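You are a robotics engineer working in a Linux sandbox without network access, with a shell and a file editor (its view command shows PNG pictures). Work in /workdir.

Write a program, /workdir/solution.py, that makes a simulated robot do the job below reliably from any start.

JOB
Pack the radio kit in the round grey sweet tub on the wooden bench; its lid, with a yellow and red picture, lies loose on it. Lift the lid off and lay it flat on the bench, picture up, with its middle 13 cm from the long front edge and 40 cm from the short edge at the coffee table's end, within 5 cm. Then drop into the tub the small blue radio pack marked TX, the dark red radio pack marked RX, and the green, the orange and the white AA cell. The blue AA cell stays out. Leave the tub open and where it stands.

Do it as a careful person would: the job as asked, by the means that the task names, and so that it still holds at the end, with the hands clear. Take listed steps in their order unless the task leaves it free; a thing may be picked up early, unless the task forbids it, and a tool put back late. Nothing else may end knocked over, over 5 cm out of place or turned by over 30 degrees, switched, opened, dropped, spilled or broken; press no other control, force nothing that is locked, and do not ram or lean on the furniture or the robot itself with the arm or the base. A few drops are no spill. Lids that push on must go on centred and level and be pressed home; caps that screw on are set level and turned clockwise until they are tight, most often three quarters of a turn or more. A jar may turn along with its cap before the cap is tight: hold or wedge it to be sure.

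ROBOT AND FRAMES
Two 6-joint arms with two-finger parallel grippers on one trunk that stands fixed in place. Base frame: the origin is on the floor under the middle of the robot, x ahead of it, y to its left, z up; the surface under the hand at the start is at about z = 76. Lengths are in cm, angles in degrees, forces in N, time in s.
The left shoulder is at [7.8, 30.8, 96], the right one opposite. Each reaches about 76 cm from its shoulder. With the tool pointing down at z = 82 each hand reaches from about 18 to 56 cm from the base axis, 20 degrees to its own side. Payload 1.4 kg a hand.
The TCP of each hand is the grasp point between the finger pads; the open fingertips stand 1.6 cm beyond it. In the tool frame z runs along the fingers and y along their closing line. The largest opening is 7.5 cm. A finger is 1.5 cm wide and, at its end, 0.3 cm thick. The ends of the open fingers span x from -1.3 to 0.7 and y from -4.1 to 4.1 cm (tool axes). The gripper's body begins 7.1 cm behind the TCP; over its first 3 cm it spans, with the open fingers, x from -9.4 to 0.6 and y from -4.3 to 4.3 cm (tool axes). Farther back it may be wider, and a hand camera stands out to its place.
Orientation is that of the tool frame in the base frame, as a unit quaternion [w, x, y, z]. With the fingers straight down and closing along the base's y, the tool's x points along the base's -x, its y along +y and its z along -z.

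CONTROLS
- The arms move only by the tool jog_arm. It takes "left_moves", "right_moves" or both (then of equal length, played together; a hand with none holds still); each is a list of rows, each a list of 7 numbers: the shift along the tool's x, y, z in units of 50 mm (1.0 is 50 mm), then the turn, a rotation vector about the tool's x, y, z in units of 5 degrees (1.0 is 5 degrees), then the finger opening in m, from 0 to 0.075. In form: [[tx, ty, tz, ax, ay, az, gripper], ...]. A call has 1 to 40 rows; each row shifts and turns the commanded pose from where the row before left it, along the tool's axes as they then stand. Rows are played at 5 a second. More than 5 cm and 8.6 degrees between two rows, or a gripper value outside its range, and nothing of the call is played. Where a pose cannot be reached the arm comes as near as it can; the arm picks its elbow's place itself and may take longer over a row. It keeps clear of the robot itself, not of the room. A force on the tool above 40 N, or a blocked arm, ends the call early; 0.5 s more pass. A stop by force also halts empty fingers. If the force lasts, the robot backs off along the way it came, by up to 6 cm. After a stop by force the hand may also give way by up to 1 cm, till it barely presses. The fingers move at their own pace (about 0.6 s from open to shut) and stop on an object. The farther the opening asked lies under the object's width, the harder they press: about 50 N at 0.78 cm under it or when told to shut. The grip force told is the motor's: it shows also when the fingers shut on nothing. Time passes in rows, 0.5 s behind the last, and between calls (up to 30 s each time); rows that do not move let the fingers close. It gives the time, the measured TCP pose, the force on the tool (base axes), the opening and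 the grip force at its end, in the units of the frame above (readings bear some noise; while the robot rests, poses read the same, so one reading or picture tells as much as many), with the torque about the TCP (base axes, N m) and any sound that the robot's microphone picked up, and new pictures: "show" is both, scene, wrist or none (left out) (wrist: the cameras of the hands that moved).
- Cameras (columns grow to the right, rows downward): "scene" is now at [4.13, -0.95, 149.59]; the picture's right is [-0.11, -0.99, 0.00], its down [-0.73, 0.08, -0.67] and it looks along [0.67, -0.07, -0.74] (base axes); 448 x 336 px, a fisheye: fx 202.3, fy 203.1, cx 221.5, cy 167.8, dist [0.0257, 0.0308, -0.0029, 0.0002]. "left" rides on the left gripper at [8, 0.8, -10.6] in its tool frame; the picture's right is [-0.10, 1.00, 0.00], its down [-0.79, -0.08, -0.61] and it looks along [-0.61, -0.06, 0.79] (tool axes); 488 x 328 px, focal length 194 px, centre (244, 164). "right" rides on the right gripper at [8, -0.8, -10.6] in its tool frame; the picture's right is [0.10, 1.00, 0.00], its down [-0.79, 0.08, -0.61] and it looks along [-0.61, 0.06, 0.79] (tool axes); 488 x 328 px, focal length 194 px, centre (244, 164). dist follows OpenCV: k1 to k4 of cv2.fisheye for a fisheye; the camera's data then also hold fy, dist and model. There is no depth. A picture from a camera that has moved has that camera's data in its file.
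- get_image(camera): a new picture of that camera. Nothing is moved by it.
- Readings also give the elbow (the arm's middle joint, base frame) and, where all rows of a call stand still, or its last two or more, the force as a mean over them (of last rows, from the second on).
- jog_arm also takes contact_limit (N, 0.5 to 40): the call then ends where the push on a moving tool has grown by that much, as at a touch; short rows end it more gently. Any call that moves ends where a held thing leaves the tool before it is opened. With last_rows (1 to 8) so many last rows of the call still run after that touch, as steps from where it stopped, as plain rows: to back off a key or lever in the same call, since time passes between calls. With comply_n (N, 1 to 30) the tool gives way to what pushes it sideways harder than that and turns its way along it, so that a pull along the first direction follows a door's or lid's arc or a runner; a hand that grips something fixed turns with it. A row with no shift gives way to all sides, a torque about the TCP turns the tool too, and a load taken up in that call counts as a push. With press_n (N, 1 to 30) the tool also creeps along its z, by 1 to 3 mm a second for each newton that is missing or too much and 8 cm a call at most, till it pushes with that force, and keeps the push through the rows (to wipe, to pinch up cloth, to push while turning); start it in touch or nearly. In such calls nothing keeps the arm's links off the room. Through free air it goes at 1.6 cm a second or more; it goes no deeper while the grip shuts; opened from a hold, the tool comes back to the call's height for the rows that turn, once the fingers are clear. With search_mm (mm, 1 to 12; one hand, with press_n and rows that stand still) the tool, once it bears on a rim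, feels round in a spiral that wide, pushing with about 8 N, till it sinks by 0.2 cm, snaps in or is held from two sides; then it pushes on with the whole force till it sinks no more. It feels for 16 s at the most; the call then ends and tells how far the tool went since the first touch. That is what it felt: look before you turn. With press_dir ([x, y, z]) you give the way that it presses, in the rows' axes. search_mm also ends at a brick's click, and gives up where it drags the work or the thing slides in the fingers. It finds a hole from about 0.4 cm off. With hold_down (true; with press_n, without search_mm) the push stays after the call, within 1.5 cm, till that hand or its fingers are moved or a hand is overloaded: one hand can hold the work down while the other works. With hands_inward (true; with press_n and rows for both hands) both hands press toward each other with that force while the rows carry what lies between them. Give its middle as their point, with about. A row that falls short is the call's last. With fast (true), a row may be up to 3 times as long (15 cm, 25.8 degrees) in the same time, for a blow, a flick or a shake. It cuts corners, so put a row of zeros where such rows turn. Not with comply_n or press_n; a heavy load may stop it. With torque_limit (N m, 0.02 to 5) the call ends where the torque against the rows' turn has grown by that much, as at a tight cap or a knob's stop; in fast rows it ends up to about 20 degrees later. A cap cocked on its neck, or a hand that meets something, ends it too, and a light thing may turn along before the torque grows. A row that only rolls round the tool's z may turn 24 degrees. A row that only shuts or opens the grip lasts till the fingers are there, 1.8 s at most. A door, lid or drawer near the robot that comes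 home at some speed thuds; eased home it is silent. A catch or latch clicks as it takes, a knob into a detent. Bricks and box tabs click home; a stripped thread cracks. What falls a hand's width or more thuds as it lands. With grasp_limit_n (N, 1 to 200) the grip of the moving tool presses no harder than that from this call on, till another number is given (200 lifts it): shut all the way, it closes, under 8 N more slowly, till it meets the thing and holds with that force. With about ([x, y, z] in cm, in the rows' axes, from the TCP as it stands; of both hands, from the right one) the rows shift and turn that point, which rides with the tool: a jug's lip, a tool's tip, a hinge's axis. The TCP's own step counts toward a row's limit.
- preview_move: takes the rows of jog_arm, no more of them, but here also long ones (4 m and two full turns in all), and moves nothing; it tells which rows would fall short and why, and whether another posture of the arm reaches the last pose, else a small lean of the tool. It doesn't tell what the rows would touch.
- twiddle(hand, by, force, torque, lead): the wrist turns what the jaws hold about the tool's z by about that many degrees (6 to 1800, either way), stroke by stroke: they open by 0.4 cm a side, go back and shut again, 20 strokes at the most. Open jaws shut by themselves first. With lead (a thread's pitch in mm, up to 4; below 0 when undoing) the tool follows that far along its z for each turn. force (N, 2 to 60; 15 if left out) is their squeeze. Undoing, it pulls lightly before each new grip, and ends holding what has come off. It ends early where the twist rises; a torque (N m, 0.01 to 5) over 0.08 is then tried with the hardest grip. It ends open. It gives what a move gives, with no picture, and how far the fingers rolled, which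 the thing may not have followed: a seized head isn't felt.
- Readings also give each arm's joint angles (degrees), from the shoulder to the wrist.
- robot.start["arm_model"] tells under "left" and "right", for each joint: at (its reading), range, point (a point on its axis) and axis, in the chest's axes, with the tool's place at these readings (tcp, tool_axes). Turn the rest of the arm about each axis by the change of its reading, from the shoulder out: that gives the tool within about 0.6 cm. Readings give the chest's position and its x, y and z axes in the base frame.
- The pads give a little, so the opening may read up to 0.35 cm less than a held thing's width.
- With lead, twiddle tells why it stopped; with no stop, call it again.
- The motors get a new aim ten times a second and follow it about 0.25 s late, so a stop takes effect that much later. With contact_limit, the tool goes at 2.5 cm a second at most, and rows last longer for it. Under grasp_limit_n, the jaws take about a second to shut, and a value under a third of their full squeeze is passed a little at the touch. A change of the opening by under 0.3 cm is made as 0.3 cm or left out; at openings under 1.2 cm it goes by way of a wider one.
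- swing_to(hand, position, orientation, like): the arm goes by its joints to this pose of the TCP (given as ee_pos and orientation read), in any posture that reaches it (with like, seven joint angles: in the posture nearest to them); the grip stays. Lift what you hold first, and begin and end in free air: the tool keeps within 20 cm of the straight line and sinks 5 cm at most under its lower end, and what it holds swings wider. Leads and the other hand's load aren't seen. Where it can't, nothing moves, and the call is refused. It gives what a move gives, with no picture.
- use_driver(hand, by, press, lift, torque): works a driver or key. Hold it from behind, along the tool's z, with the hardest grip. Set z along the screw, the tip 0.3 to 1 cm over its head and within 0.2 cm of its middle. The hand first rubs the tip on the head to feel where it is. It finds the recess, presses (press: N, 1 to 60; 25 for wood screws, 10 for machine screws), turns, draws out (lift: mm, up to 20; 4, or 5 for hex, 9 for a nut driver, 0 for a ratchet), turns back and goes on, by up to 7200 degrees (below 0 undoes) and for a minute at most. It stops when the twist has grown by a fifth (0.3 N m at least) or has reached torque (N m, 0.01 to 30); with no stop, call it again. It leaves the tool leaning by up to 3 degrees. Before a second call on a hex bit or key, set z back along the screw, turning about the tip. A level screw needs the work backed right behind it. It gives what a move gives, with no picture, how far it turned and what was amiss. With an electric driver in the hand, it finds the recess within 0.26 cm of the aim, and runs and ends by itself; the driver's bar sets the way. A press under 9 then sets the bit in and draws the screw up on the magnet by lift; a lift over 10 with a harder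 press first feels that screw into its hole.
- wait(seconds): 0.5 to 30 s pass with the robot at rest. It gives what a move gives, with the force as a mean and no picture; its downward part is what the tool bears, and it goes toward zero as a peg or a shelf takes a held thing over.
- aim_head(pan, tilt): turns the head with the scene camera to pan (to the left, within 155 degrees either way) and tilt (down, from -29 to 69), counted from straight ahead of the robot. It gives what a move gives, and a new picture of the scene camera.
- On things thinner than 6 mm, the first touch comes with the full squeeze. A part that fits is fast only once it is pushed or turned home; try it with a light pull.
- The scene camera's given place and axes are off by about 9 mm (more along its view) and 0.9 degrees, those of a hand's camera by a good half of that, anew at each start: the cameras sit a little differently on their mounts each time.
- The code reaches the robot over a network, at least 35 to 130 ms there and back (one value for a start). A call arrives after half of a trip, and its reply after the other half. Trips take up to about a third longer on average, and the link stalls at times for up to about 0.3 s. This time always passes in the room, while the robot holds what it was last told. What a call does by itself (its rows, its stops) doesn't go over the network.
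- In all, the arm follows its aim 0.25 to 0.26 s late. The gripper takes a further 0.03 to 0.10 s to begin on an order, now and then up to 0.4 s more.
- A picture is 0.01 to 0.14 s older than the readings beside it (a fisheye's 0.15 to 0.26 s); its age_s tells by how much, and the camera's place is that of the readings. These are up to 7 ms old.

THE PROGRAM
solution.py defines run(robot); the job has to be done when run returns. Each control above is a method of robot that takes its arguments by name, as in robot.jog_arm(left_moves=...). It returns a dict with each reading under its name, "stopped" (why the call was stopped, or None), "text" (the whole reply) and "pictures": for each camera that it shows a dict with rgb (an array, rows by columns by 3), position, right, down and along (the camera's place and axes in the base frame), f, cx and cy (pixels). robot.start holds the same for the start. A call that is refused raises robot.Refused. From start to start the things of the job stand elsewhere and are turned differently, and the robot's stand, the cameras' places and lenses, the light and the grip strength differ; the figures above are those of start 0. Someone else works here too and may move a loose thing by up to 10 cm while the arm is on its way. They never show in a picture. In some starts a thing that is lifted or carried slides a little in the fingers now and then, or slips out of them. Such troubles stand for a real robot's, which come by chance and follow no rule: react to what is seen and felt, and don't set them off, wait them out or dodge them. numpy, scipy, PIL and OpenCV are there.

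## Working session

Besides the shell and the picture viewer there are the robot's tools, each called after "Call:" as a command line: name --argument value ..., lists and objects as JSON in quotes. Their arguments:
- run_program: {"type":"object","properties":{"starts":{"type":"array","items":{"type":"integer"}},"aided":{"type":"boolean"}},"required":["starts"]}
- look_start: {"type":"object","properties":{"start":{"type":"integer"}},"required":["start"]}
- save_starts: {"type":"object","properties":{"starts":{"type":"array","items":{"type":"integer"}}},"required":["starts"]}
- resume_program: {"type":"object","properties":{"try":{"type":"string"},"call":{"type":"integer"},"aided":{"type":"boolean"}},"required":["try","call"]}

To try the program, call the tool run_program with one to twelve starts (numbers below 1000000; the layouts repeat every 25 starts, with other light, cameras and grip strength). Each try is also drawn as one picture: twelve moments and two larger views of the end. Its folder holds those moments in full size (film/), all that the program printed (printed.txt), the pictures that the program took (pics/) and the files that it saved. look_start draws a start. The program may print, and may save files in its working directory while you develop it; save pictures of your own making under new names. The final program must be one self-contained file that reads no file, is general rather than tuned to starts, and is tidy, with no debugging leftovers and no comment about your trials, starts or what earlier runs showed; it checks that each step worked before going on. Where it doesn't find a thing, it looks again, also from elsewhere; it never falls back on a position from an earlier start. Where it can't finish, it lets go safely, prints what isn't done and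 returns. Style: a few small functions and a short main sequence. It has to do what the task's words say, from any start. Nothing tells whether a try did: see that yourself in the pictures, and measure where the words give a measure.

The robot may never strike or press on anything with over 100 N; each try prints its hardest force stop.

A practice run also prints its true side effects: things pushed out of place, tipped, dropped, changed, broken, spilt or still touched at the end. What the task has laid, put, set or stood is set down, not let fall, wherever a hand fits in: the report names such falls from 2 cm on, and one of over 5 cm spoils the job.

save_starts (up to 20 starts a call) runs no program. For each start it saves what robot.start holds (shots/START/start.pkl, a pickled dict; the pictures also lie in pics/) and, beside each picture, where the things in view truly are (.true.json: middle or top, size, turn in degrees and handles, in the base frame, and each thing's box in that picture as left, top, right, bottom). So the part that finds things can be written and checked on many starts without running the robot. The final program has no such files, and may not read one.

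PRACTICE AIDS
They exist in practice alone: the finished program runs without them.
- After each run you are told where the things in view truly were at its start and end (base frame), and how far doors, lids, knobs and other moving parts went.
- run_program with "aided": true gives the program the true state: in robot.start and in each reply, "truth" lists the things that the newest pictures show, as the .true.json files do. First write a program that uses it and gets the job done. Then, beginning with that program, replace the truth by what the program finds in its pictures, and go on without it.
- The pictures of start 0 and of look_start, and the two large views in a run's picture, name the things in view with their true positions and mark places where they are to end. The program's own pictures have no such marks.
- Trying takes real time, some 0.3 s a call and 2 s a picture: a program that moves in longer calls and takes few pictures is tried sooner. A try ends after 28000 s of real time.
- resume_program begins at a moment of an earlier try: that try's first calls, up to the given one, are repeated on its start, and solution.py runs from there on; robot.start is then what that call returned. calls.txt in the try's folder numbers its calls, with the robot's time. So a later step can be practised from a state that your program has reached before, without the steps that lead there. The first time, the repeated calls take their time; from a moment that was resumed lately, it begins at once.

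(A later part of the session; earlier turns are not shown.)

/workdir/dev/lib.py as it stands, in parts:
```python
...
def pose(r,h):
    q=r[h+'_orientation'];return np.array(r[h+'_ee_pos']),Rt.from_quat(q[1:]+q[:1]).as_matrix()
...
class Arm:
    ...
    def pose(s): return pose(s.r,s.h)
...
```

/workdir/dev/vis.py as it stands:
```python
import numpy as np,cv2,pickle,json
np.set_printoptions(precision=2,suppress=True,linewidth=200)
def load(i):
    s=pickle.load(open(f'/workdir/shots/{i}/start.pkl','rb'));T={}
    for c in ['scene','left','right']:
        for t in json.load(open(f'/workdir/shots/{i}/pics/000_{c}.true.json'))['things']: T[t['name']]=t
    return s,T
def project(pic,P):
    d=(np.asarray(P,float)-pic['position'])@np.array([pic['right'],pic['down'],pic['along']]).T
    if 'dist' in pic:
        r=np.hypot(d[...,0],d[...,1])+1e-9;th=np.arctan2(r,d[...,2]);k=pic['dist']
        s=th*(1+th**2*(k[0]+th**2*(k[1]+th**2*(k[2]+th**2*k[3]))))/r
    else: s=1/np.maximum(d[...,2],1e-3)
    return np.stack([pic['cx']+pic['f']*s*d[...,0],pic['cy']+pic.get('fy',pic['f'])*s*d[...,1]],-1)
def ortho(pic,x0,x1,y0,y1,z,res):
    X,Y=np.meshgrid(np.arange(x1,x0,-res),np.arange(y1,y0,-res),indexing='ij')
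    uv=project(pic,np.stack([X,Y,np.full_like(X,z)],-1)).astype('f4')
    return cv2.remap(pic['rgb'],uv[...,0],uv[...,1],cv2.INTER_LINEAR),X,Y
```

```bash
cd /workdir; grep -n -i 'stop\|reach\|short' runs/008_*/printed.txt | cut -c1-330; echo; for s in 3 5 7 12 14; do echo "start $s"; grep '^touch\|^grip' runs/008_start$s/printed.txt | sed 's/\] \[.*\] F/] F/' | cut -c1-110 | paste - - | awk '{print}' | sed 's/grip.* w / grip /'; done; grep -A9 'hov0' runs/008_start3/printed.txt | tail -10 | sed "s/.*' AA cell'/   AA/" | cut -c1-100; python3 - <<'E'
import pickle,numpy as np
from PIL import Image,ImageDraw
L=pickle.load(open('/workdir/runs/008_start7/log.pkl','rb'))
print([(i,t) for i,(t,r,T) in enumerate(L)])
idx=[1,2,3,4,12,13,15,16,17,18,19,20,21,22,23,34,35,36,37,38]
M=Image.new('RGB',(390*5,263*4))
for k,i in enumerate(idx):
    t,r,T=L[i];im=Image.fromarray(list(r['pictures'].values())[0]['rgb']).resize((390,263));ImageDraw.Draw(im).text((3,3),f'{i} {t}',fill=(0,255,255));M.paste(im,(k%5*390,k//5*263))
M.save('/workdir/pics/m.png')
E
```

```text
runs/008_start5/printed.txt:20:down 1 38.1 at [34.09 26.28 83.06] err [-0.26  0.24  0.76] [ 0.5 -0.3 -0.2] F [-0.4, -4.8, 2.8] w 0.37 55.1 ["row 1 (row 1: the arm would meet the robot's body; short by 0.7 cm and 1.0 degrees)"] 
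runs/008_start7/printed.txt:20:down 1 36.3 at [34.16 26.19 82.93] err [-0.19  0.15  0.63] [ 0.2 -0.5 -0.3] F [-2.6, -5.0, 2.8] w 0.39 52.1 ["row 1 (row 1: the arm would meet the robot's body; short by 0.7 cm and 1.0 degrees)"] 
runs/008_start7/printed.txt:78:grip 0 117.4 at [ 28.36 -17.99  77.75] err [-0.23  0.1   0.07] [ 0.3  0.8 -0.1] F [-0.9, 0.2, 0.8] w 2.25 0.0 stopped in row 1 (right hand): the force on the tool passed its limit at 40 N (the readings are from after the stop); the commanded pose is now the measured one 

start 3
touch 0 61.9 at [ 35.47 -17.04  78.33] err [-0.03 -0.04 -0.07] F [0.2, 0.4, 1.7] w 4.99 0.0  	 grip 3.28 22.1  
touch 0 88.4 at [ 47.54 -17.12  78.43] err [ 0.04 -0.12  0.03] F [0.6, 0.8, 1.6] w 4.95 0.1  	 grip 3.28 22.5  
touch 0 113.2 at [ 43.19 -35.99  77.55] err [-0.01  0.11  0.85] F [-3.0, 0.5, 6.6] w 3.37 0.2  	 grip 1.28 18.1  
touch 0 141.1 at [ 55.32 -28.92  77.41] err [ 0.02 -0.12  0.71] F [0.1, 0.0, 4.5] w 3.37 0.2  	 grip 1.3 22.0  
touch 0 168.7 at [ 55.99 -19.82  77.5 ] err [ 0.09 -0.02  0.8 ] F [3.4, 0.7, 5.9] w 3.41 0.3  	 grip 0.0 14.5  
start 5
touch 0 63.6 at [ 30.54 -11.89  78.46] err [0.04 0.11 0.06] F [0.3, 0.3, 2.6] w 5.0 0.0  	 grip 3.26 22.3  
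touch 0 87.0 at [ 42.47 -12.    78.26] err [-0.03  0.   -0.14] F [-0.6, 0.4, 1.6] w 4.96 0.1  	 grip 3.3 27.4  
touch 0 114.1 at [ 28.71 -32.84  77.66] err [-0.19 -0.04  0.96] F [-7.7, 1.2, 22.1] w 3.35 0.1  	 grip 1.28 23.6  
touch 0 142.3 at [ 45.13 -32.85  77.67] err [ 0.03 -0.05  0.97] F [-4.4, 0.2, 8.2] w 3.37 0.1  	 grip 1.26 27.2  
touch 0 171.3 at [ 36.71 -30.15  77.7 ] err [ 0.21 -0.05  1.  ] F [-3.1, 0.1, 9.1] w 3.37 0.8  	 grip 1.28 25.5  
start 7
touch 0 64.9 at [31.81 -4.77 78.76] err [0.2  0.18 0.36] F [-0.5, 0.2, 1.9] w 5.04 0.0  	 grip 3.26 25.1  
touch 0 91.6 at [ 42.42 -12.03  78.43] err [-0.08 -0.03  0.03] F [1.1, 0.6, 1.8] w 4.96 0.1  	 grip 3.26 25.0  
touch 0 116.2 at [ 28.59 -18.09  77.68] err [-0.01  0.01  0.98] F [-5.5, -4.0, 24.4] w 3.46 0.0  	 grip 2.25 0.0 stopped in row 1 
touch 0 142.9 at [ 43.39 -24.88  77.65] err [0.19 0.02 0.95] F [-4.4, -1.1, 9.4] w 3.4 0.1  	 grip 1.3 24.5  
touch 0 169.5 at [ 37.59 -33.26  77.66] err [0.09 0.04 0.96] F [-0.9, -0.9, 12.0] w 3.39 0.1  	 grip 1.3 24.0  
start 12
touch 0 63.4 at [ 35.37 -16.98  78.39] err [-0.13  0.02 -0.01] F [0.2, 0.1, 1.4] w 4.96 0.1  	 grip 3.25 22.4  
touch 0 88.9 at [ 47.54 -16.99  78.42] err [0.04 0.01 0.02] F [1.4, 0.2, 1.4] w 5.05 0.2  	 grip 3.25 21.0  
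touch 0 113.8 at [ 42.82 -22.56  77.2 ] err [ 0.02 -0.06  0.5 ] F [-0.7, 0.6, 5.9] w 3.35 0.0  	 grip 1.3 23.1  
touch 0 141.1 at [ 47.69 -37.73  77.55] err [0.09 0.07 0.85] F [0.2, 1.1, 6.6] w 3.4 0.4  	 grip 1.28 18.7  
touch 0 172.8 at [ 47.04 -28.35  77.42] err [0.04 0.05 0.72] F [-2.8, 0.5, 7.3] w 3.37 1.0  	 grip 1.31 16.9  
start 14
touch 0 66.4 at [ 35.46 -11.99  78.41] err [-0.04  0.01  0.01] F [0.0, -1.3, 1.8] w 4.99 0.0  	 grip 3.27 24.9  
touch 0 91.7 at [ 47.61 -12.11  78.5 ] err [ 0.11 -0.11  0.1 ] F [0.7, -0.3, 1.7] w 5.06 0.1  	 grip 3.27 24.3  
touch 0 120.0 at [ 33.81 -25.56  77.64] err [ 0.01 -0.06  0.94] F [-2.1, -0.5, 12.9] w 3.43 0.0  	 grip 1.31 23.1  
touch 0 146.9 at [ 54.44 -30.34  77.75] err [-0.06 -0.14  1.05] F [2.2, 0.3, 6.7] w 3.38 0.1  	 grip 1.27 24.1  
touch 0 173.1 at [ 41.27 -21.14  77.71] err [ 0.07 -0.04  1.01] F [-1.2, 0.3, 7.3] w 3.33 0.1  	 grip 1.29 24.9  
hov0 0 162.4 at [ 55.83 -19.46  91.25] err [-0.07  0.34  1.25] [ 0.9 -1.1  0.6] F [-4.6, -0.7, -1.1]
   AA, [55.9, -19.8, 76.7], 17.0, 0)]
hov6 0 164.5 at [ 55.97 -19.86  83.83] err [ 0.07 -0.06  0.13] [-0.  -0.2 -0.5] F [-13.5, -3.4, -1.4
   AA, [55.9, -19.8, 76.7], 17.0, 0)]
hov3 0 166.0 at [ 56.12 -19.83  81.  ] err [ 0.22 -0.03  0.3 ] [-0.1 -0.  -0.3] F [-3.4, -0.8, 1.2] 
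   AA, [56.8, -25.3, 76.7], 15.0, 0)]
touch 0 168.7 at [ 55.99 -19.82  77.5 ] err [ 0.09 -0.02  0.8 ] [ 0.  -0.3  0.3] F [3.4, 0.7, 5.9] w
   AA, [56.8, -25.3, 76.7], 15.0, 0)]
grip 0 171.3 at [ 55.67 -19.91  77.47] err [-0.32 -0.09 -0.03] [-0.4  0.8  0.4] F [0.2, 0.5, 4.7] w 
lift 0 173.3 at [ 55.9  -19.9   85.52] err [ 0.   -0.1  -2.48] [-0.1  0.9 -0.3] F [2.1, 0.2, -1.7] w
[(0, 'start'), (1, 'cal'), (2, 'scene'), (3, 'pre1'), (4, 'pre2'), (5, 'in2'), (6, 'tilt2'), (7, 'lift'), (8, 'over'), (9, 'down'), (10, 'up'), (11, 'survey1'), (12, 'survey2'), (13, 'scene2'), (14, 'hov0'), (15, 'hov6'), (16, 'hov3'), (17, 'touch'), (18, 'lift'), (19, 'carry'), (20, 'low1'), (21, 'leave'), (22, 'hov0'), (23, 'hov6'), (24, 'hov3'), (25, 'touch'), (26, 'lift'), (27, 'carry'), (28, 'low1'), (29, 'leave'), (30, 'hov0'), (31, 'hov6'), (32, 'hov3'), (33, 'touch'), (34, 'lift'), (35, 'carry'), (36, 'low1'), (37, 'leave'), (38, 'hov0'), (39, 'hov6'), (40, 'hov3'), (41, 'touch'), (42, 'lift'), (43, 'carry'), (44, 'low1'), (45, 'leave'), (46, 'hov0'), (47, 'hov6'), (48, 'hov3'), (49, 'touch'), (50, 'lift'), (51, 'carry'), (52, 'low1'), (53, 'leave'), (54, 'end')]
```

View /workdir/pics/m.png

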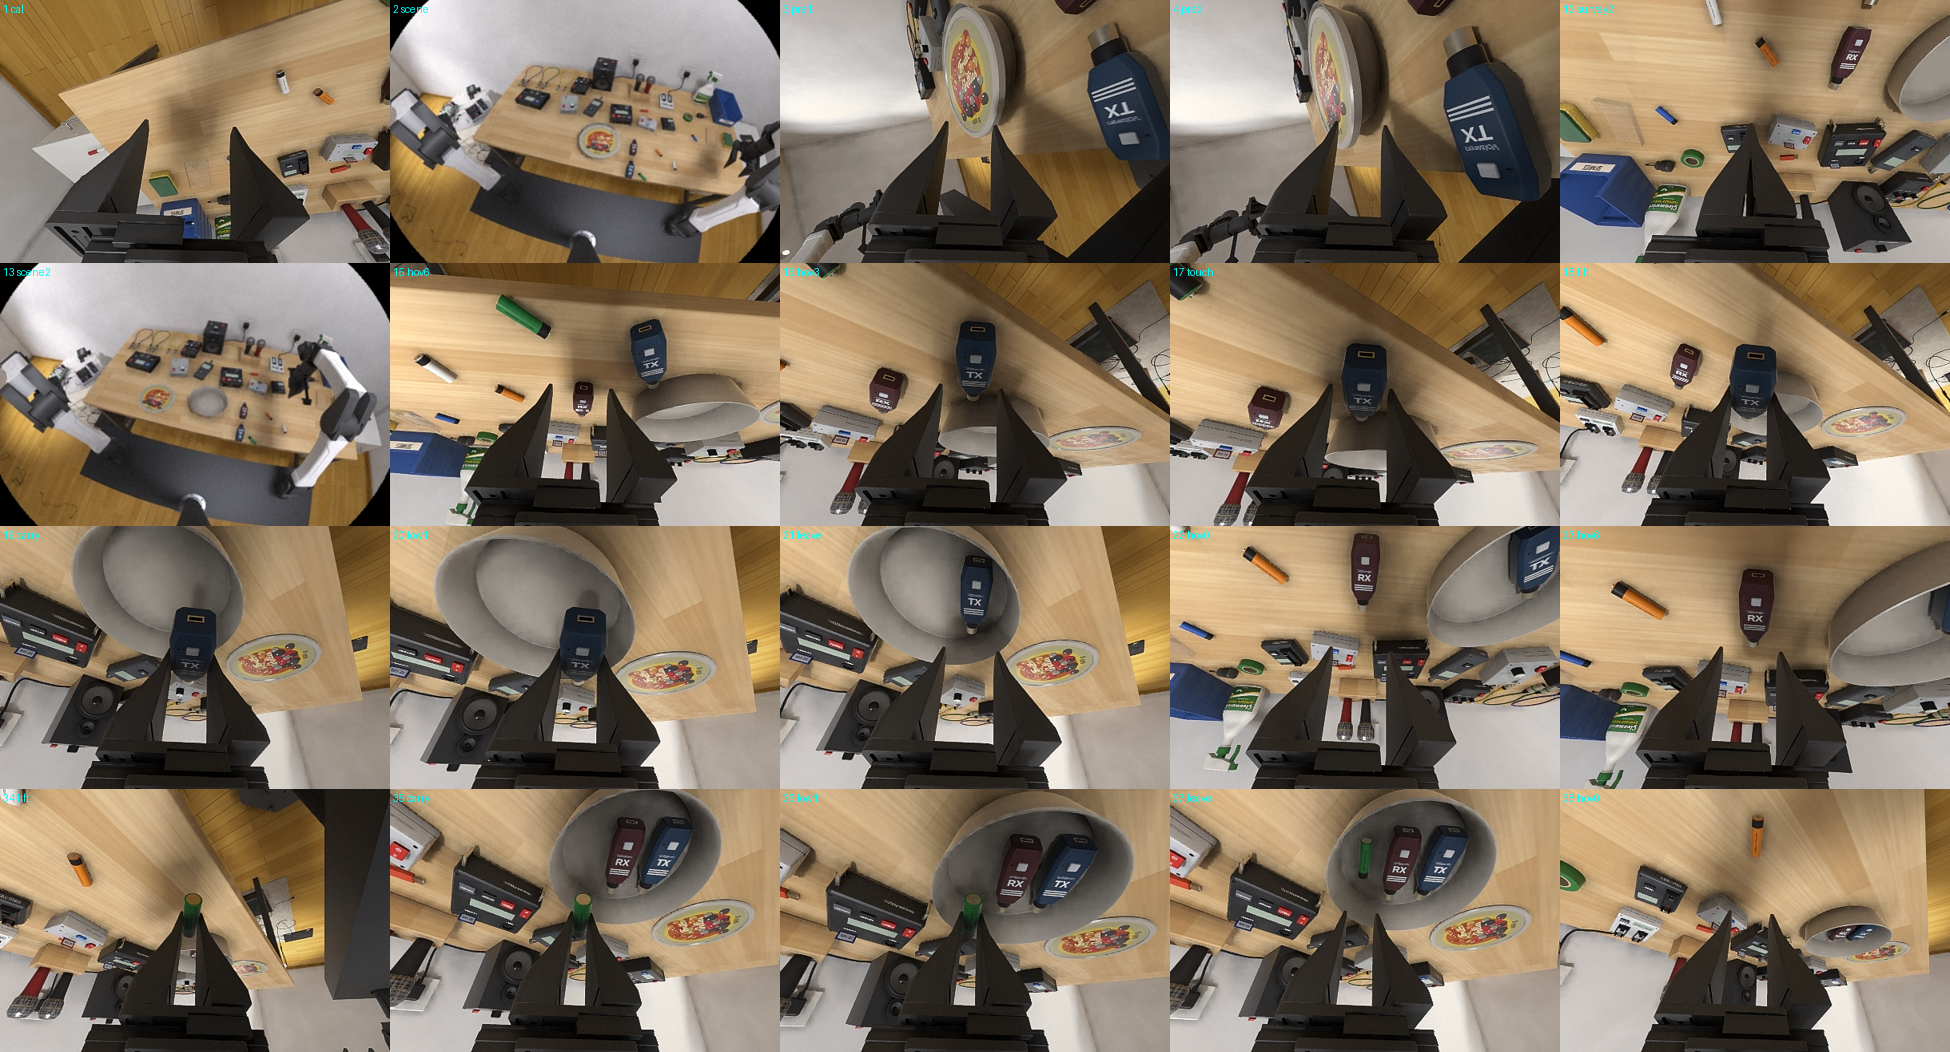

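```bash
cd /workdir/dev; cat > t4.py <<'E'
from vis import *
from lib import pose
import glob
AX=np.array([[.098,.995,0],[-.787,.078,-.612],[-.609,.06,.791]])
def tips(pic):
    g=cv2.GaussianBlur(pic['rgb'].max(2).astype('f4'),(0,0),.7);out=[]
    for u0,v0 in [(191,139),(296,148)]:
        w=g[v0-22:v0+45,u0-30:u0+30];dark=np.percentile(w[-8:],10);th=(dark+np.median(w[:15]))/2
        n,lab=cv2.connectedComponents((w<th).astype('u1'));k=np.bincount(lab[-1][lab[-1]>0]).argmax()
        v,u=np.nonzero(lab==k);top=v<=v.min()+1
        out.append((u[top].mean()+u0-30,v.min()+v0-22))
    return np.array(out)
def centre(px,P):
    A=np.zeros((3,3));b=np.zeros(3)
    for (u,v),p in zip(px,P):
        d=np.array([(u-244)/193.7,(v-164)/193.7,1])@AX;d/=np.linalg.norm(d);M=np.eye(3)-np.outer(d,d);A+=M;b+=M@p
    return np.linalg.solve(A,b)
P=np.array([[.5,-3.9,1.6],[.5,3.9,1.6]]);C=[]
for i in range(20):
    s,T=load(i);px=tips(s['pictures']['right']);c=centre(px,P)-[8,-.8,-10.6];C.append(c);print(i,px.ravel(),c)
print(np.median(C,0))
for f in sorted(glob.glob('../runs/008*/log.pkl')):
    L=pickle.load(open(f,'rb'));px=tips(L[1][1]['pictures']['right']);print(f,px.ravel(),centre(px,P)-[8,-.8,-10.6])
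    o=[]
    for t,r,T in L[1:]:
        if 'right' in r['pictures']:
            p,R=pose(r,'right');o.append(R.T@(r['pictures']['right']['position']-p))
    print('   ',np.mean(o,0),np.std(o,0))
E
python3 t4.py; python3 -c "
import pickle;L=pickle.load(open('../runs/008_start3/log.pkl','rb'));print(L[1][1]['text'][:200])"
```

```text
0 [192.71 129.   299.74 126.  ] [-1.07 -0.04 -0.49]
1 [188.5 141.  294.5 150. ] [0.09 0.17 0.14]
2 [194.29 137.   307.3  141.  ] [-0.8  -0.39  0.63]
3 [181.5 137.  286.6 145. ] [-0.03  0.74 -0.2 ]
4 [197.29 139.   285.68 144.  ] [ 1.34  0.1  -2.5 ]
5 [193.4  129.   303.93 131.  ] [-1.13 -0.21 -0.02]
6 [190.6 140.  295.4 148. ] [ 0.08  0.07 -0.07]
7 [182.5  149.   298.74 126.  ] [-1.34  0.38  1.48]
8 [185.   146.   324.25 133.  ] [-2.17 -0.36  2.99]
9 [190.78 144.   321.75 139.  ] [-1.68 -0.56  2.37]
10 [187.   140.   299.97 126.  ] [-1.23  0.19  0.66]
11 [190.5  132.   321.12 131.  ] [-2.1  -0.49  1.95]
12 [192.  132.  300.5 140. ] [-0.65 -0.1   0.01]
13 [184.5  131.   323.43 132.  ] [-2.41 -0.33  2.54]
14 [195.5  145.   309.19 153.  ] [-0.32 -0.55  1.13]
15 [190.5  138.   323.83 139.  ] [-1.9  -0.59  2.4 ]
16 [186.   143.   289.73 151.  ] [ 0.39  0.42 -0.07]
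17 [194.5  143.   307.08 126.  ] [-1.25 -0.3   0.8 ]
18 [184.86 134.   299.   144.  ] [-0.8   0.21  0.74]
19 [187.22 134.   293.5  126.  ] [-0.89  0.38 -0.37]
[-0.98 -0.07  0.64]
../runs/008_start12/log.pkl [192.  132.  300.5 141. ] [-0.63 -0.1   0.04]
    [  7.83  -0.74 -10.65] [0.07 0.1  0.06]
../runs/008_start14/log.pkl [195.5  145.   293.78 153.  ] [ 0.88 -0.14 -0.62]
    [  7.62  -0.74 -10.25] [0.08 0.11 0.03]
../runs/008_start3/log.pkl [181.5 137.  287.  146. ] [-0.03  0.72 -0.12]
    [  7.84  -0.78 -10.65] [0.08 0.08 0.05]
../runs/008_start5/log.pkl [193.5  129.   297.29 138.  ] [-0.49 -0.06 -0.65]
    [  8.12  -0.72 -10.58] [0.11 0.1  0.04]
../runs/008_start7/log.pkl [182.5  149.   293.14 158.  ] [0.25 0.41 0.98]
    [  7.86  -0.68 -10.67] [0.06 0.09 0.04]
taken
```

```bash
cd /workdir && ls && ls dev runs && cat solution.py && cat dev/lib.py
```

```text
cams.py
dev
pics
runs
shots
show_truth.py
solution.py
start0
dev:
__pycache__
kin.py
last.sh
lib.py
mont.py
t1.py
t2.py
t3.py
t4.py
vis.py

runs:
002_start1
003_start0
004_start0
005_start0
006_start3
007_start3
008_start12
008_start14
008_start3
008_start5
008_start7
import sys; sys.path.insert(0,'/workdir/dev')
from lib import *
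UP=np.array([0,0,1.]);SH=np.array([6,-30,0])
T={};LOG=[]
def note(tag,r):
    for t in r.get('truth',[]):T[t['name']]=t
    if r['pictures']: LOG.append((tag,r,dict(T)))
def bearing(p): return np.degrees(np.arctan2(p[1]-SH[1],p[0]-SH[0]))
def above(p,yaw):
    a=bearing(p);r=np.hypot(*(p-SH)[:2]);reach=52.5+4.2*np.cos(np.radians(yaw-a))-.45*max(p[2]-82,0)
    extra=np.clip((r+1.5-reach)/.4,0,20)
    return Rt.from_rotvec(-np.radians(extra)*unit(a+90)).as_matrix()@down(yaw,20)
class Hand(Arm):
    def go(s,p=None,R=None,g=None,step=3.,ang=6.,tag='',tol=None,**kw):
        p0,R0=s.pose;p=p0 if p is None else np.array(p,float);R=R0 if R is None else R
        if g is not None:s.g=g
        show=kw.pop('show',None)
        for k in range(6):
            p0,R0=s.pose
            s.r=r=s.robot.jog_arm(**{s.h+'_moves':rows(p0,R0,p,R,s.g,step,ang)+[[0]*6+[s.g/100]]},**kw)
            bad=r['stopped'] or [r[k] for k in r if 'reach' in k or 'short' in k]
            if bad or tol is None or np.linalg.norm(s.pose[0]-p)<tol:break
        p1,R1=s.pose;h=s.h
        print(tag,k,r['t'],'at',p1,'err',p1-p,np.degrees(Rt.from_matrix(R1@R.T).as_rotvec()).round(1),'F',r[h+'_ft_force'],'w',r[h+'_gripper_width'],r[h+'_gripper_force'],bad or '',[ (k,r[k]) for k in r if 'sound' in k or 'hear' in k] or '')
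        if show:
            q=s.robot.get_image(camera=show);note(tag,{**r,**q})
            print('      ',[(t['name'][-8:],t['centre'],t['yaw'],t['tilt']) for t in q['truth'] if 'tub' in t['name'] or t['name']==CUR[0]])
        return r
CUR=['']
def run(robot):
    try: main(robot)
    finally: pickle.dump(LOG,open('log.pkl','wb'));sys.stdout.flush();print(' '*1500)
def main(robot):
    A=Hand(robot,'right');L=Hand(robot,'left');note('start',robot.start)
    L.go([14,56,100],down(60),tag='park');A.go([30,-50,98],down(-20),tag='cal',show='right')
    note('scene',robot.aim_head(pan=15,tilt=58))
    c=np.array(T['sweet tub lid']['centre']);goal=np.r_[c[:2]+[-.7,26],76]
    az=45;pi=28;u=unit(az);R=side(az,pi)
    A.go(c-14*u+[0,0,13],side(az,50),g=4,tag='pre0')
    A.go(c-13.5*u+[0,0,6],R,tag='pre1',show='right')
    c=np.array(T['sweet tub lid']['centre'])
    A.go(c-12.5*u+[0,0,1.5],R,step=1.5,tol=.4,tag='pre2',show='right')
    A.go(c-9.5*u+[0,0,.5],R,step=1,tol=.3,tag='in1')
    A.go(c-8.0*u+[0,0,.3],R,step=1,tol=.25,tag='in2',show='right')
    A.go(c-7.9*u+[0,0,1.8],side(az,25),g=2.1,step=.5,tol=.4,tag='tilt')
    A.go(c-7.6*u+[0,0,3.6],side(az,22),g=1.5,step=.5,tol=.4,tag='tilt2',show='scene')
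    A.go(c-7.3*u+[0,0,6],side(az,20),g=0,step=.6,tag='shut')
    A.go(c-7.3*u+[0,0,10],side(az,18),step=1,tag='lift',show='right')
    az=35;u=unit(az)
    A.go(goal-7.3*u+[0,0,15],side(az,18),step=2,tag='over',show='right')
    A.go(goal-6.9*u+[0,0,6.3],side(az,20),step=1,tol=.6,tag='down',show='right')
    A.go(g=2.5,tag='loose')
    R=side(az,42);tip=goal-7.4*u+[0,0,.8]
    A.go(tip-R@[0,1.75,1.6],R,g=3.5,step=.7,ang=3,tag='lay')
    A.go(tip-R@[0,1.75,1.6]-4*u,R,step=.7,ang=3,tol=.8,tag='back')
    A.go(tip-R@[0,1.75,1.6]-4*u+14*UP,R,tag='up',show='right')
    A.go([34,-10,97],down(20,20),tag='home',ang=8)
    A.go([33,-27,98],down(0,0),g=0,tag='survey1',show='right')
    A.go([45,-27,95],down(0,5),g=0,tag='survey2',show='right')
    note('scene2',robot.aim_head(pan=15,tilt=58))
    for n,w,h,off,rel in [('radio transmitter',5,78.4,3.8,79.4),('radio receiver',5,78.4,-.6,79.4),('green AA cell',3.4,77.7,-4.6,79.8),('orange AA cell',3.4,77.7,-4.6,79.8),('white AA cell',3.4,77.7,-4.6,79.8)]:
        CUR[0]=n
        def spot():
            t=T[n];c=np.array(t['centre']);ax=t['yaw']+90
            if w>4:c=c-1.*unit(ax)
            a=bearing(c);return np.r_[c[:2],h],a+(ax-a+90)%180-90
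        c,yaw=spot();p=np.r_[c[:2],90];A.go(p,above(p,yaw),g=w,tag='hov0',ang=8,show='right')
        for dz in [6,3]:
            c,yaw=spot();p=c+dz*UP;A.go(p,above(p,yaw),tag=f'hov{dz}',step=1.5,tol=.4,show='right')
        A.go(c-(0 if w>4 else 1)*UP,above(c,yaw),step=.5,tag='touch',show='right')
        A.go(g=0,tag='grip',grasp_limit_n=25)
        p=np.r_[c[:2],88];A.go(p,above(p,yaw),tag='lift',step=2,show='right')
        t=np.array(T['sweet tub']['centre']);yaw=bearing(t);d=t+off*unit(yaw+90)-1.*unit(yaw)
        p=np.r_[d[:2],88];A.go(p,above(p,yaw),tag='carry',step=2,ang=8,tol=.6,show='right')
        p=np.r_[d[:2],84.5];A.go(p,above(p,yaw),tag='low1',step=1,tol=.4,show='right');p=np.r_[d[:2],rel];A.go(p,above(p,yaw),tag='lower',step=.6)
        A.go(g=A.r['right_gripper_width']+1.2,tag='open')
        p=np.r_[d[:2],89];A.go(p,above(p,yaw),tag='leave',step=1.5,show='right')
    A.go([30,-40,98],down(-20),tag='park');note('end',robot.aim_head(pan=10,tilt=58))
import numpy as np, os, sys, pickle
from scipy.spatial.transform import Rotation as Rt
np.set_printoptions(precision=2,suppress=True,linewidth=200)
D=np.diag([-1.,1,-1])
def pose(r,h):
    q=r[h+'_orientation'];return np.array(r[h+'_ee_pos']),Rt.from_quat(q[1:]+q[:1]).as_matrix()
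def rows(p0,R0,p1,R1,g,step=3.,ang=6.):
    rv=Rt.from_matrix(R0.T@R1).as_rotvec();n=int(max(1,np.ceil(np.linalg.norm(p1-p0)/step),np.ceil(np.degrees(np.linalg.norm(rv))/ang)))
    out=[]
    for i in range(n):
        R=R0@Rt.from_rotvec(rv*i/n).as_matrix()
        out.append([*map(float,R.T@(p1-p0)/n/5),*map(float,np.degrees(rv)/n/5),g/100])
    return out
def side(az,pitch,s=-1):
    a,b=np.radians([az,pitch]);z=np.array([np.cos(a)*np.cos(b),np.sin(a)*np.cos(b),-np.sin(b)])
    x=s*np.array([-np.sin(a),np.cos(a),0]);return np.c_[x,np.cross(z,x),z]
def down(yaw=0,lean=0):
    return Rt.from_euler('z',yaw,degrees=True).as_matrix()@Rt.from_euler('y',-lean,degrees=True).as_matrix()@D
def unit(az): return np.array([np.cos(np.radians(az)),np.sin(np.radians(az)),0])
class Arm:
    def __init__(s,robot,h):
        s.robot,s.h,s.r=robot,h,robot.start;s.g=s.r[h+'_gripper_width'];s.g=min(s.g,7.5);s.log=[]
    @property
    def pose(s): return pose(s.r,s.h)
    def go(s,p=None,R=None,g=None,step=3.,ang=6.,tag='',**kw):
        p0,R0=s.pose;p=p0 if p is None else np.array(p,float);R=R0 if R is None else R
        if g is not None:s.g=g
        s.r=s.robot.jog_arm(**{s.h+'_moves':rows(p0,R0,p,R,s.g,step,ang)},**kw)
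        p1,R1=s.pose;r=s.r;h=s.h
        print(tag,h,r['t'],'at',p1,'err',p1-p,np.degrees(Rt.from_matrix(R1@R.T).as_rotvec()).round(1),'F',r[h+'_ft_force'],'w',r[h+'_gripper_width'],r[h+'_gripper_force'],r[h+'_joint angles'],r['stopped'] or '',[ (k,r[k]) for k in r if 'short' in k or 'sound' in k or 'hear' in k] or '')
        if r['pictures']: s.keep(tag,r)
        return s.r
    def keep(s,tag,r):
        s.log.append((tag,r));pickle.dump(s.log,open(f'log_{s.h}.pkl','wb'))
    def ok(s,*way):
        p,R=s.pose;out=[]
        for p1,R1 in way: out+=rows(p,R,p1,R1,s.g,5,8);p,R=p1,R1
        a=s.robot.preview_move(**{s.h+'_moves':out});t=a['text']
        return '.' if 'every row' in t else 'B' if 'body' in t else 'x'
def truth(r,name):
    return next((t for t in r['truth'] if t['name']==name),None)
```

```bash
cd /workdir && cat dev/vis.py dev/t4.py dev/mont.py dev/last.sh; cat dev/kin.py | head -80
```

```text
import numpy as np,cv2,pickle,json
np.set_printoptions(precision=2,suppress=True,linewidth=200)
def load(i):
    s=pickle.load(open(f'/workdir/shots/{i}/start.pkl','rb'));T={}
    for c in ['scene','left','right']:
        for t in json.load(open(f'/workdir/shots/{i}/pics/000_{c}.true.json'))['things']: T[t['name']]=t
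    return s,T
def project(pic,P):
    d=(np.asarray(P,float)-pic['position'])@np.array([pic['right'],pic['down'],pic['along']]).T
    if 'dist' in pic:
        r=np.hypot(d[...,0],d[...,1])+1e-9;th=np.arctan2(r,d[...,2]);k=pic['dist']
        s=th*(1+th**2*(k[0]+th**2*(k[1]+th**2*(k[2]+th**2*k[3]))))/r
    else: s=1/np.maximum(d[...,2],1e-3)
    return np.stack([pic['cx']+pic['f']*s*d[...,0],pic['cy']+pic.get('fy',pic['f'])*s*d[...,1]],-1)
def ortho(pic,x0,x1,y0,y1,z,res):
    X,Y=np.meshgrid(np.arange(x1,x0,-res),np.arange(y1,y0,-res),indexing='ij')
    uv=project(pic,np.stack([X,Y,np.full_like(X,z)],-1)).astype('f4')
    return cv2.remap(pic['rgb'],uv[...,0],uv[...,1],cv2.INTER_LINEAR),X,Y
from vis import *
from lib import pose
import glob
AX=np.array([[.098,.995,0],[-.787,.078,-.612],[-.609,.06,.791]])
def tips(pic):
    g=cv2.GaussianBlur(pic['rgb'].max(2).astype('f4'),(0,0),.7);out=[]
    for u0,v0 in [(191,139),(296,148)]:
        w=g[v0-22:v0+45,u0-30:u0+30];dark=np.percentile(w[-8:],10);th=(dark+np.median(w[:15]))/2
        n,lab=cv2.connectedComponents((w<th).astype('u1'));k=np.bincount(lab[-1][lab[-1]>0]).argmax()
        v,u=np.nonzero(lab==k);top=v<=v.min()+1
        out.append((u[top].mean()+u0-30,v.min()+v0-22))
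    return np.array(out)
def centre(px,P):
    A=np.zeros((3,3));b=np.zeros(3)
    for (u,v),p in zip(px,P):
        d=np.array([(u-244)/193.7,(v-164)/193.7,1])@AX;d/=np.linalg.norm(d);M=np.eye(3)-np.outer(d,d);A+=M;b+=M@p
    return np.linalg.solve(A,b)
P=np.array([[.5,-3.9,1.6],[.5,3.9,1.6]]);C=[]
for i in range(20):
    s,T=load(i);px=tips(s['pictures']['right']);c=centre(px,P)-[8,-.8,-10.6];C.append(c);print(i,px.ravel(),c)
print(np.median(C,0))
for f in sorted(glob.glob('../runs/008*/log.pkl')):
    L=pickle.load(open(f,'rb'));px=tips(L[1][1]['pictures']['right']);print(f,px.ravel(),centre(px,P)-[8,-.8,-10.6])
    o=[]
    for t,r,T in L[1:]:
        if 'right' in r['pictures']:
            p,R=pose(r,'right');o.append(R.T@(r['pictures']['right']['position']-p))
    print('   ',np.mean(o,0),np.std(o,0))
import sys,glob
from PIL import Image,ImageDraw
# mont.py out cols scale files...
out,cols,sc=sys.argv[1],int(sys.argv[2]),float(sys.argv[3]);fs=sys.argv[4:]
w,h=int(488*sc),int(336*sc);M=Image.new('RGB',(w*cols,h*((len(fs)+cols-1)//cols)))
for k,f in enumerate(fs):
    im=Image.open(f).convert('RGB');s=min(w/im.width,h/im.height);im=im.resize((int(im.width*s),int(im.height*s)),Image.LANCZOS)
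    ImageDraw.Draw(im).text((3,3),'/'.join(f.split('/')[-3::2]),fill=(0,255,255));M.paste(im,((k%cols)*w,(k//cols)*h))
M.save(out)
#!/bin/bash
# last N run folders
ls -d /workdir/runs/*/ | tail -n ${1:-1}
import pickle,numpy as np
from scipy.spatial.transform import Rotation as Rt
from scipy.optimize import least_squares
np.set_printoptions(precision=1,suppress=True,linewidth=200)
S=pickle.load(open('/workdir/shots/0/start.pkl','rb'))
AM=S['arm_model'];J=[0,1,3,4,5,6]
def fk(h,q,pts=False):
    m=AM[h];R=np.eye(3);t=np.array([0,0,96.]);P=[]
    for k,j in enumerate(J):
        a=np.array(m['axis'][j]);p=np.array(m['point'][j]);P.append(R@p+t)
        r=Rt.from_rotvec(a/np.linalg.norm(a)*np.radians(q[k]-m['at'][j])).as_matrix()
        t=t+R@(p-r@p);R=R@r
    out=(R@np.array(m['tcp'])+t,R@np.array(m['tool_axes']).T)
    return out+(P,) if pts else out
def ik(h,p,R,q0=None):
    m=AM[h];lo=np.array([m['range'][j][0] for j in J]);hi=np.array([m['range'][j][1] for j in J])
    def f(q):
        a,b=fk(h,q);return np.r_[a-p,20*Rt.from_matrix(b@R.T).as_rotvec()]
    best=None
    for s in ([q0] if q0 is not None else [[0,30,100,30,90,0],[30,60,120,-60,90,80],[30,60,120,-60,90,-80]]):
        r=least_squares(f,np.clip(s,lo+.1,hi-.1),bounds=(lo,hi))
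        if best is None or r.cost<best.cost-1e-3:best=r
    return best.x,np.sqrt(2*best.cost)
def side(az,pitch,s):
    a,b=np.radians([az,pitch]);z=np.array([np.cos(a)*np.cos(b),np.sin(a)*np.cos(b),-np.sin(b)])
    x=s*np.array([-np.sin(a),np.cos(a),0]);return np.c_[x,np.cross(z,x),z]
if __name__=='__main__':
  for name,c,z in [('grasp',(40.7,4),81.3),('put',(40,30),77.5)]:
    for h in ['left','right']:
      for az in [-90,-60,-30,0,25,45,70,90]:
        for pitch in [5,25]:
          for s in [1,-1]:
            R=side(az,pitch,s);p=np.r_[np.array(c)-8.7*np.array([np.cos(np.radians(az)),np.sin(np.radians(az))]),z]
            q,e=ik(h,p,R)
            if e<.3:
                P=fk(h,q,True)[2];print(name,h,az,pitch,s,q,'elbow',P[2],'wrist',P[3],P[4])
```

```bash
cd /workdir && python dev/mont.py /tmp/m1.png 3 1.0 $(ls runs/008_start12/pics/*.png | head -12); ls runs/008_start12/pics/*.png | wc -l; ls runs/008_start12/pics/ | grep png | tr '\n' ' '; cat shots/0/pics/000_scene.true.json | head -c 2500
```

```text
57
000_left.png 000_right.png 000_scene.png 004_right.png 005_scene.png 009_right.png 012_right.png 017_right.png 022_scene.png 025_right.png 028_right.png 030_right.png 038_right.png 042_right.png 044_right.png 045_scene.png 047_right.png 050_right.png 054_right.png 056_right.png 060_right.png 063_right.png 067_right.png 072_right.png 074_right.png 077_right.png 080_right.png 082_right.png 086_right.png 090_right.png 092_right.png 097_right.png 099_right.png 103_right.png 105_right.png 107_right.png 111_right.png 114_right.png 118_right.png 123_right.png 125_right.png 128_right.png 131_right.png 133_right.png 136_right.png 140_right.png 146_right.png 151_right.png 153_right.png 157_right.png 159_right.png 161_right.png 165_right.png 168_right.png 171_right.png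 176_right.png 178_scene.png {"time_s": 0.0, "things": [{"name": "sweet tub lid", "centre": [40.7, 4.0, 81.3], "size": [18.4, 18.4, 0.5], "yaw": -90.0, "tilt": 0, "foot_top_z": [81.0, 81.5], "box": [172, 199, 220, 243]}, {"name": "green AA cell", "centre": [32.1, -17.9, 76.7], "size": [1.4, 5.0, 1.4], "yaw": 62.0, "tilt": 0, "foot_top_z": [76.0, 77.3], "box": [253, 232, 260, 246]}, {"name": "sweet tub", "centre": [43.0, 5.0, 78.5], "size": [17.6, 17.2, 5.0], "yaw": -90.0, "tilt": 0, "foot_top_z": [76.0, 81.0], "box": [170, 195, 212, 222]}, {"name": "orange AA cell", "centre": [44.5, -24.5, 76.7], "size": [1.4, 5.0, 1.4], "yaw": -150.0, "tilt": 0, "foot_top_z": [76.0, 77.3]}, {"name": "white AA cell", "centre": [32.5, -26.4, 76.7], "size": [1.4, 5.0, 1.4], "yaw": 111.0, "tilt": 0, "foot_top_z": [76.0, 77.3], "box": [272, 228, 283, 240]}, {"name": "radio receiver", "centre": [43.5, -12.0, 77.3], "size": [3.3, 2.7, 9.4], "yaw": -90.0, "tilt": 90, "foot_top_z": [76.0, 78.7], "box": [232, 203, 242, 226]}, {"name": "radio transmitter", "centre": [31.5, -12.0, 77.3], "size": [3.3, 2.7, 9.4], "yaw": -90.0, "tilt": 90, "foot_top_z": [76.0, 78.7], "box": [236, 229, 249, 254]}, {"name": "radio transmitter power button", "centre": [28.4, -12.0, 78.7], "handles": [[28.4, -12.0, 78.9]], "moves": "slides", "axis": [0.0, 0.0, -1.0], "now": -0.0, "shut_open": [0.0, 0.2]}, {"name": "copy button", "centre": [57.4, -17.1, 79.9], "handles": [[57.4, -17.1, 80.0]], "moves": "slides", "axis": [0.0, 0.0, -1.0], "now": -0.0, "shut_open": [0.0, 0.2]}, {"name": "backup drive power switch", "centre": [59.6, -14.2, 80.0], "handles": [[60.1, -14.3, 80.3]], "moves": "turns", "axis": [0.19, 0.98, 0.0], "pivot": [59.6, -14.2, 79.6], "now": -12.0, "shut_open": [-12.0, 12.0]}, {"name": "cable test button",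 "centre": [58.6, 42.0, 80.5], "handles": [[58.6, 42.0, 80.6]], "moves": "slides", "axis": [0.0, 0.0, -1.0], "now": -0.0, "shut_open": [0.0, 0.2]}, {"name": "card backup drive", "centre": [59.5, -17.5, 77.8], "size": [9.4, 6.2, 3.6], "yaw": -101.0, "tilt": 0, "foot_top_z": [76.0, 79.6], "box": [232, 174, 254, 190]}, {"name": "red memory card", "centre": [61.3, -17.9, 79.5], "size": [2.4, 0.2, 3.2], "yaw": -101.0, "tilt": 0, "foot_top_z": [77.9, 81.1]}, {"name": "erase button", "centre": [59.4, -7.3, 80.5], "handles": [[59.4, -7.3, 80.6]], "moves": "slides", "axis": [0.0, 0.0, -1.0], "now": -0.0, "shut_open": [0.0, 0.2]}, {"name": "cell test button", "centre": [62.0, -31.4, 78.5], "handles": [[62.0, -31.4, 78.6]], "move
```

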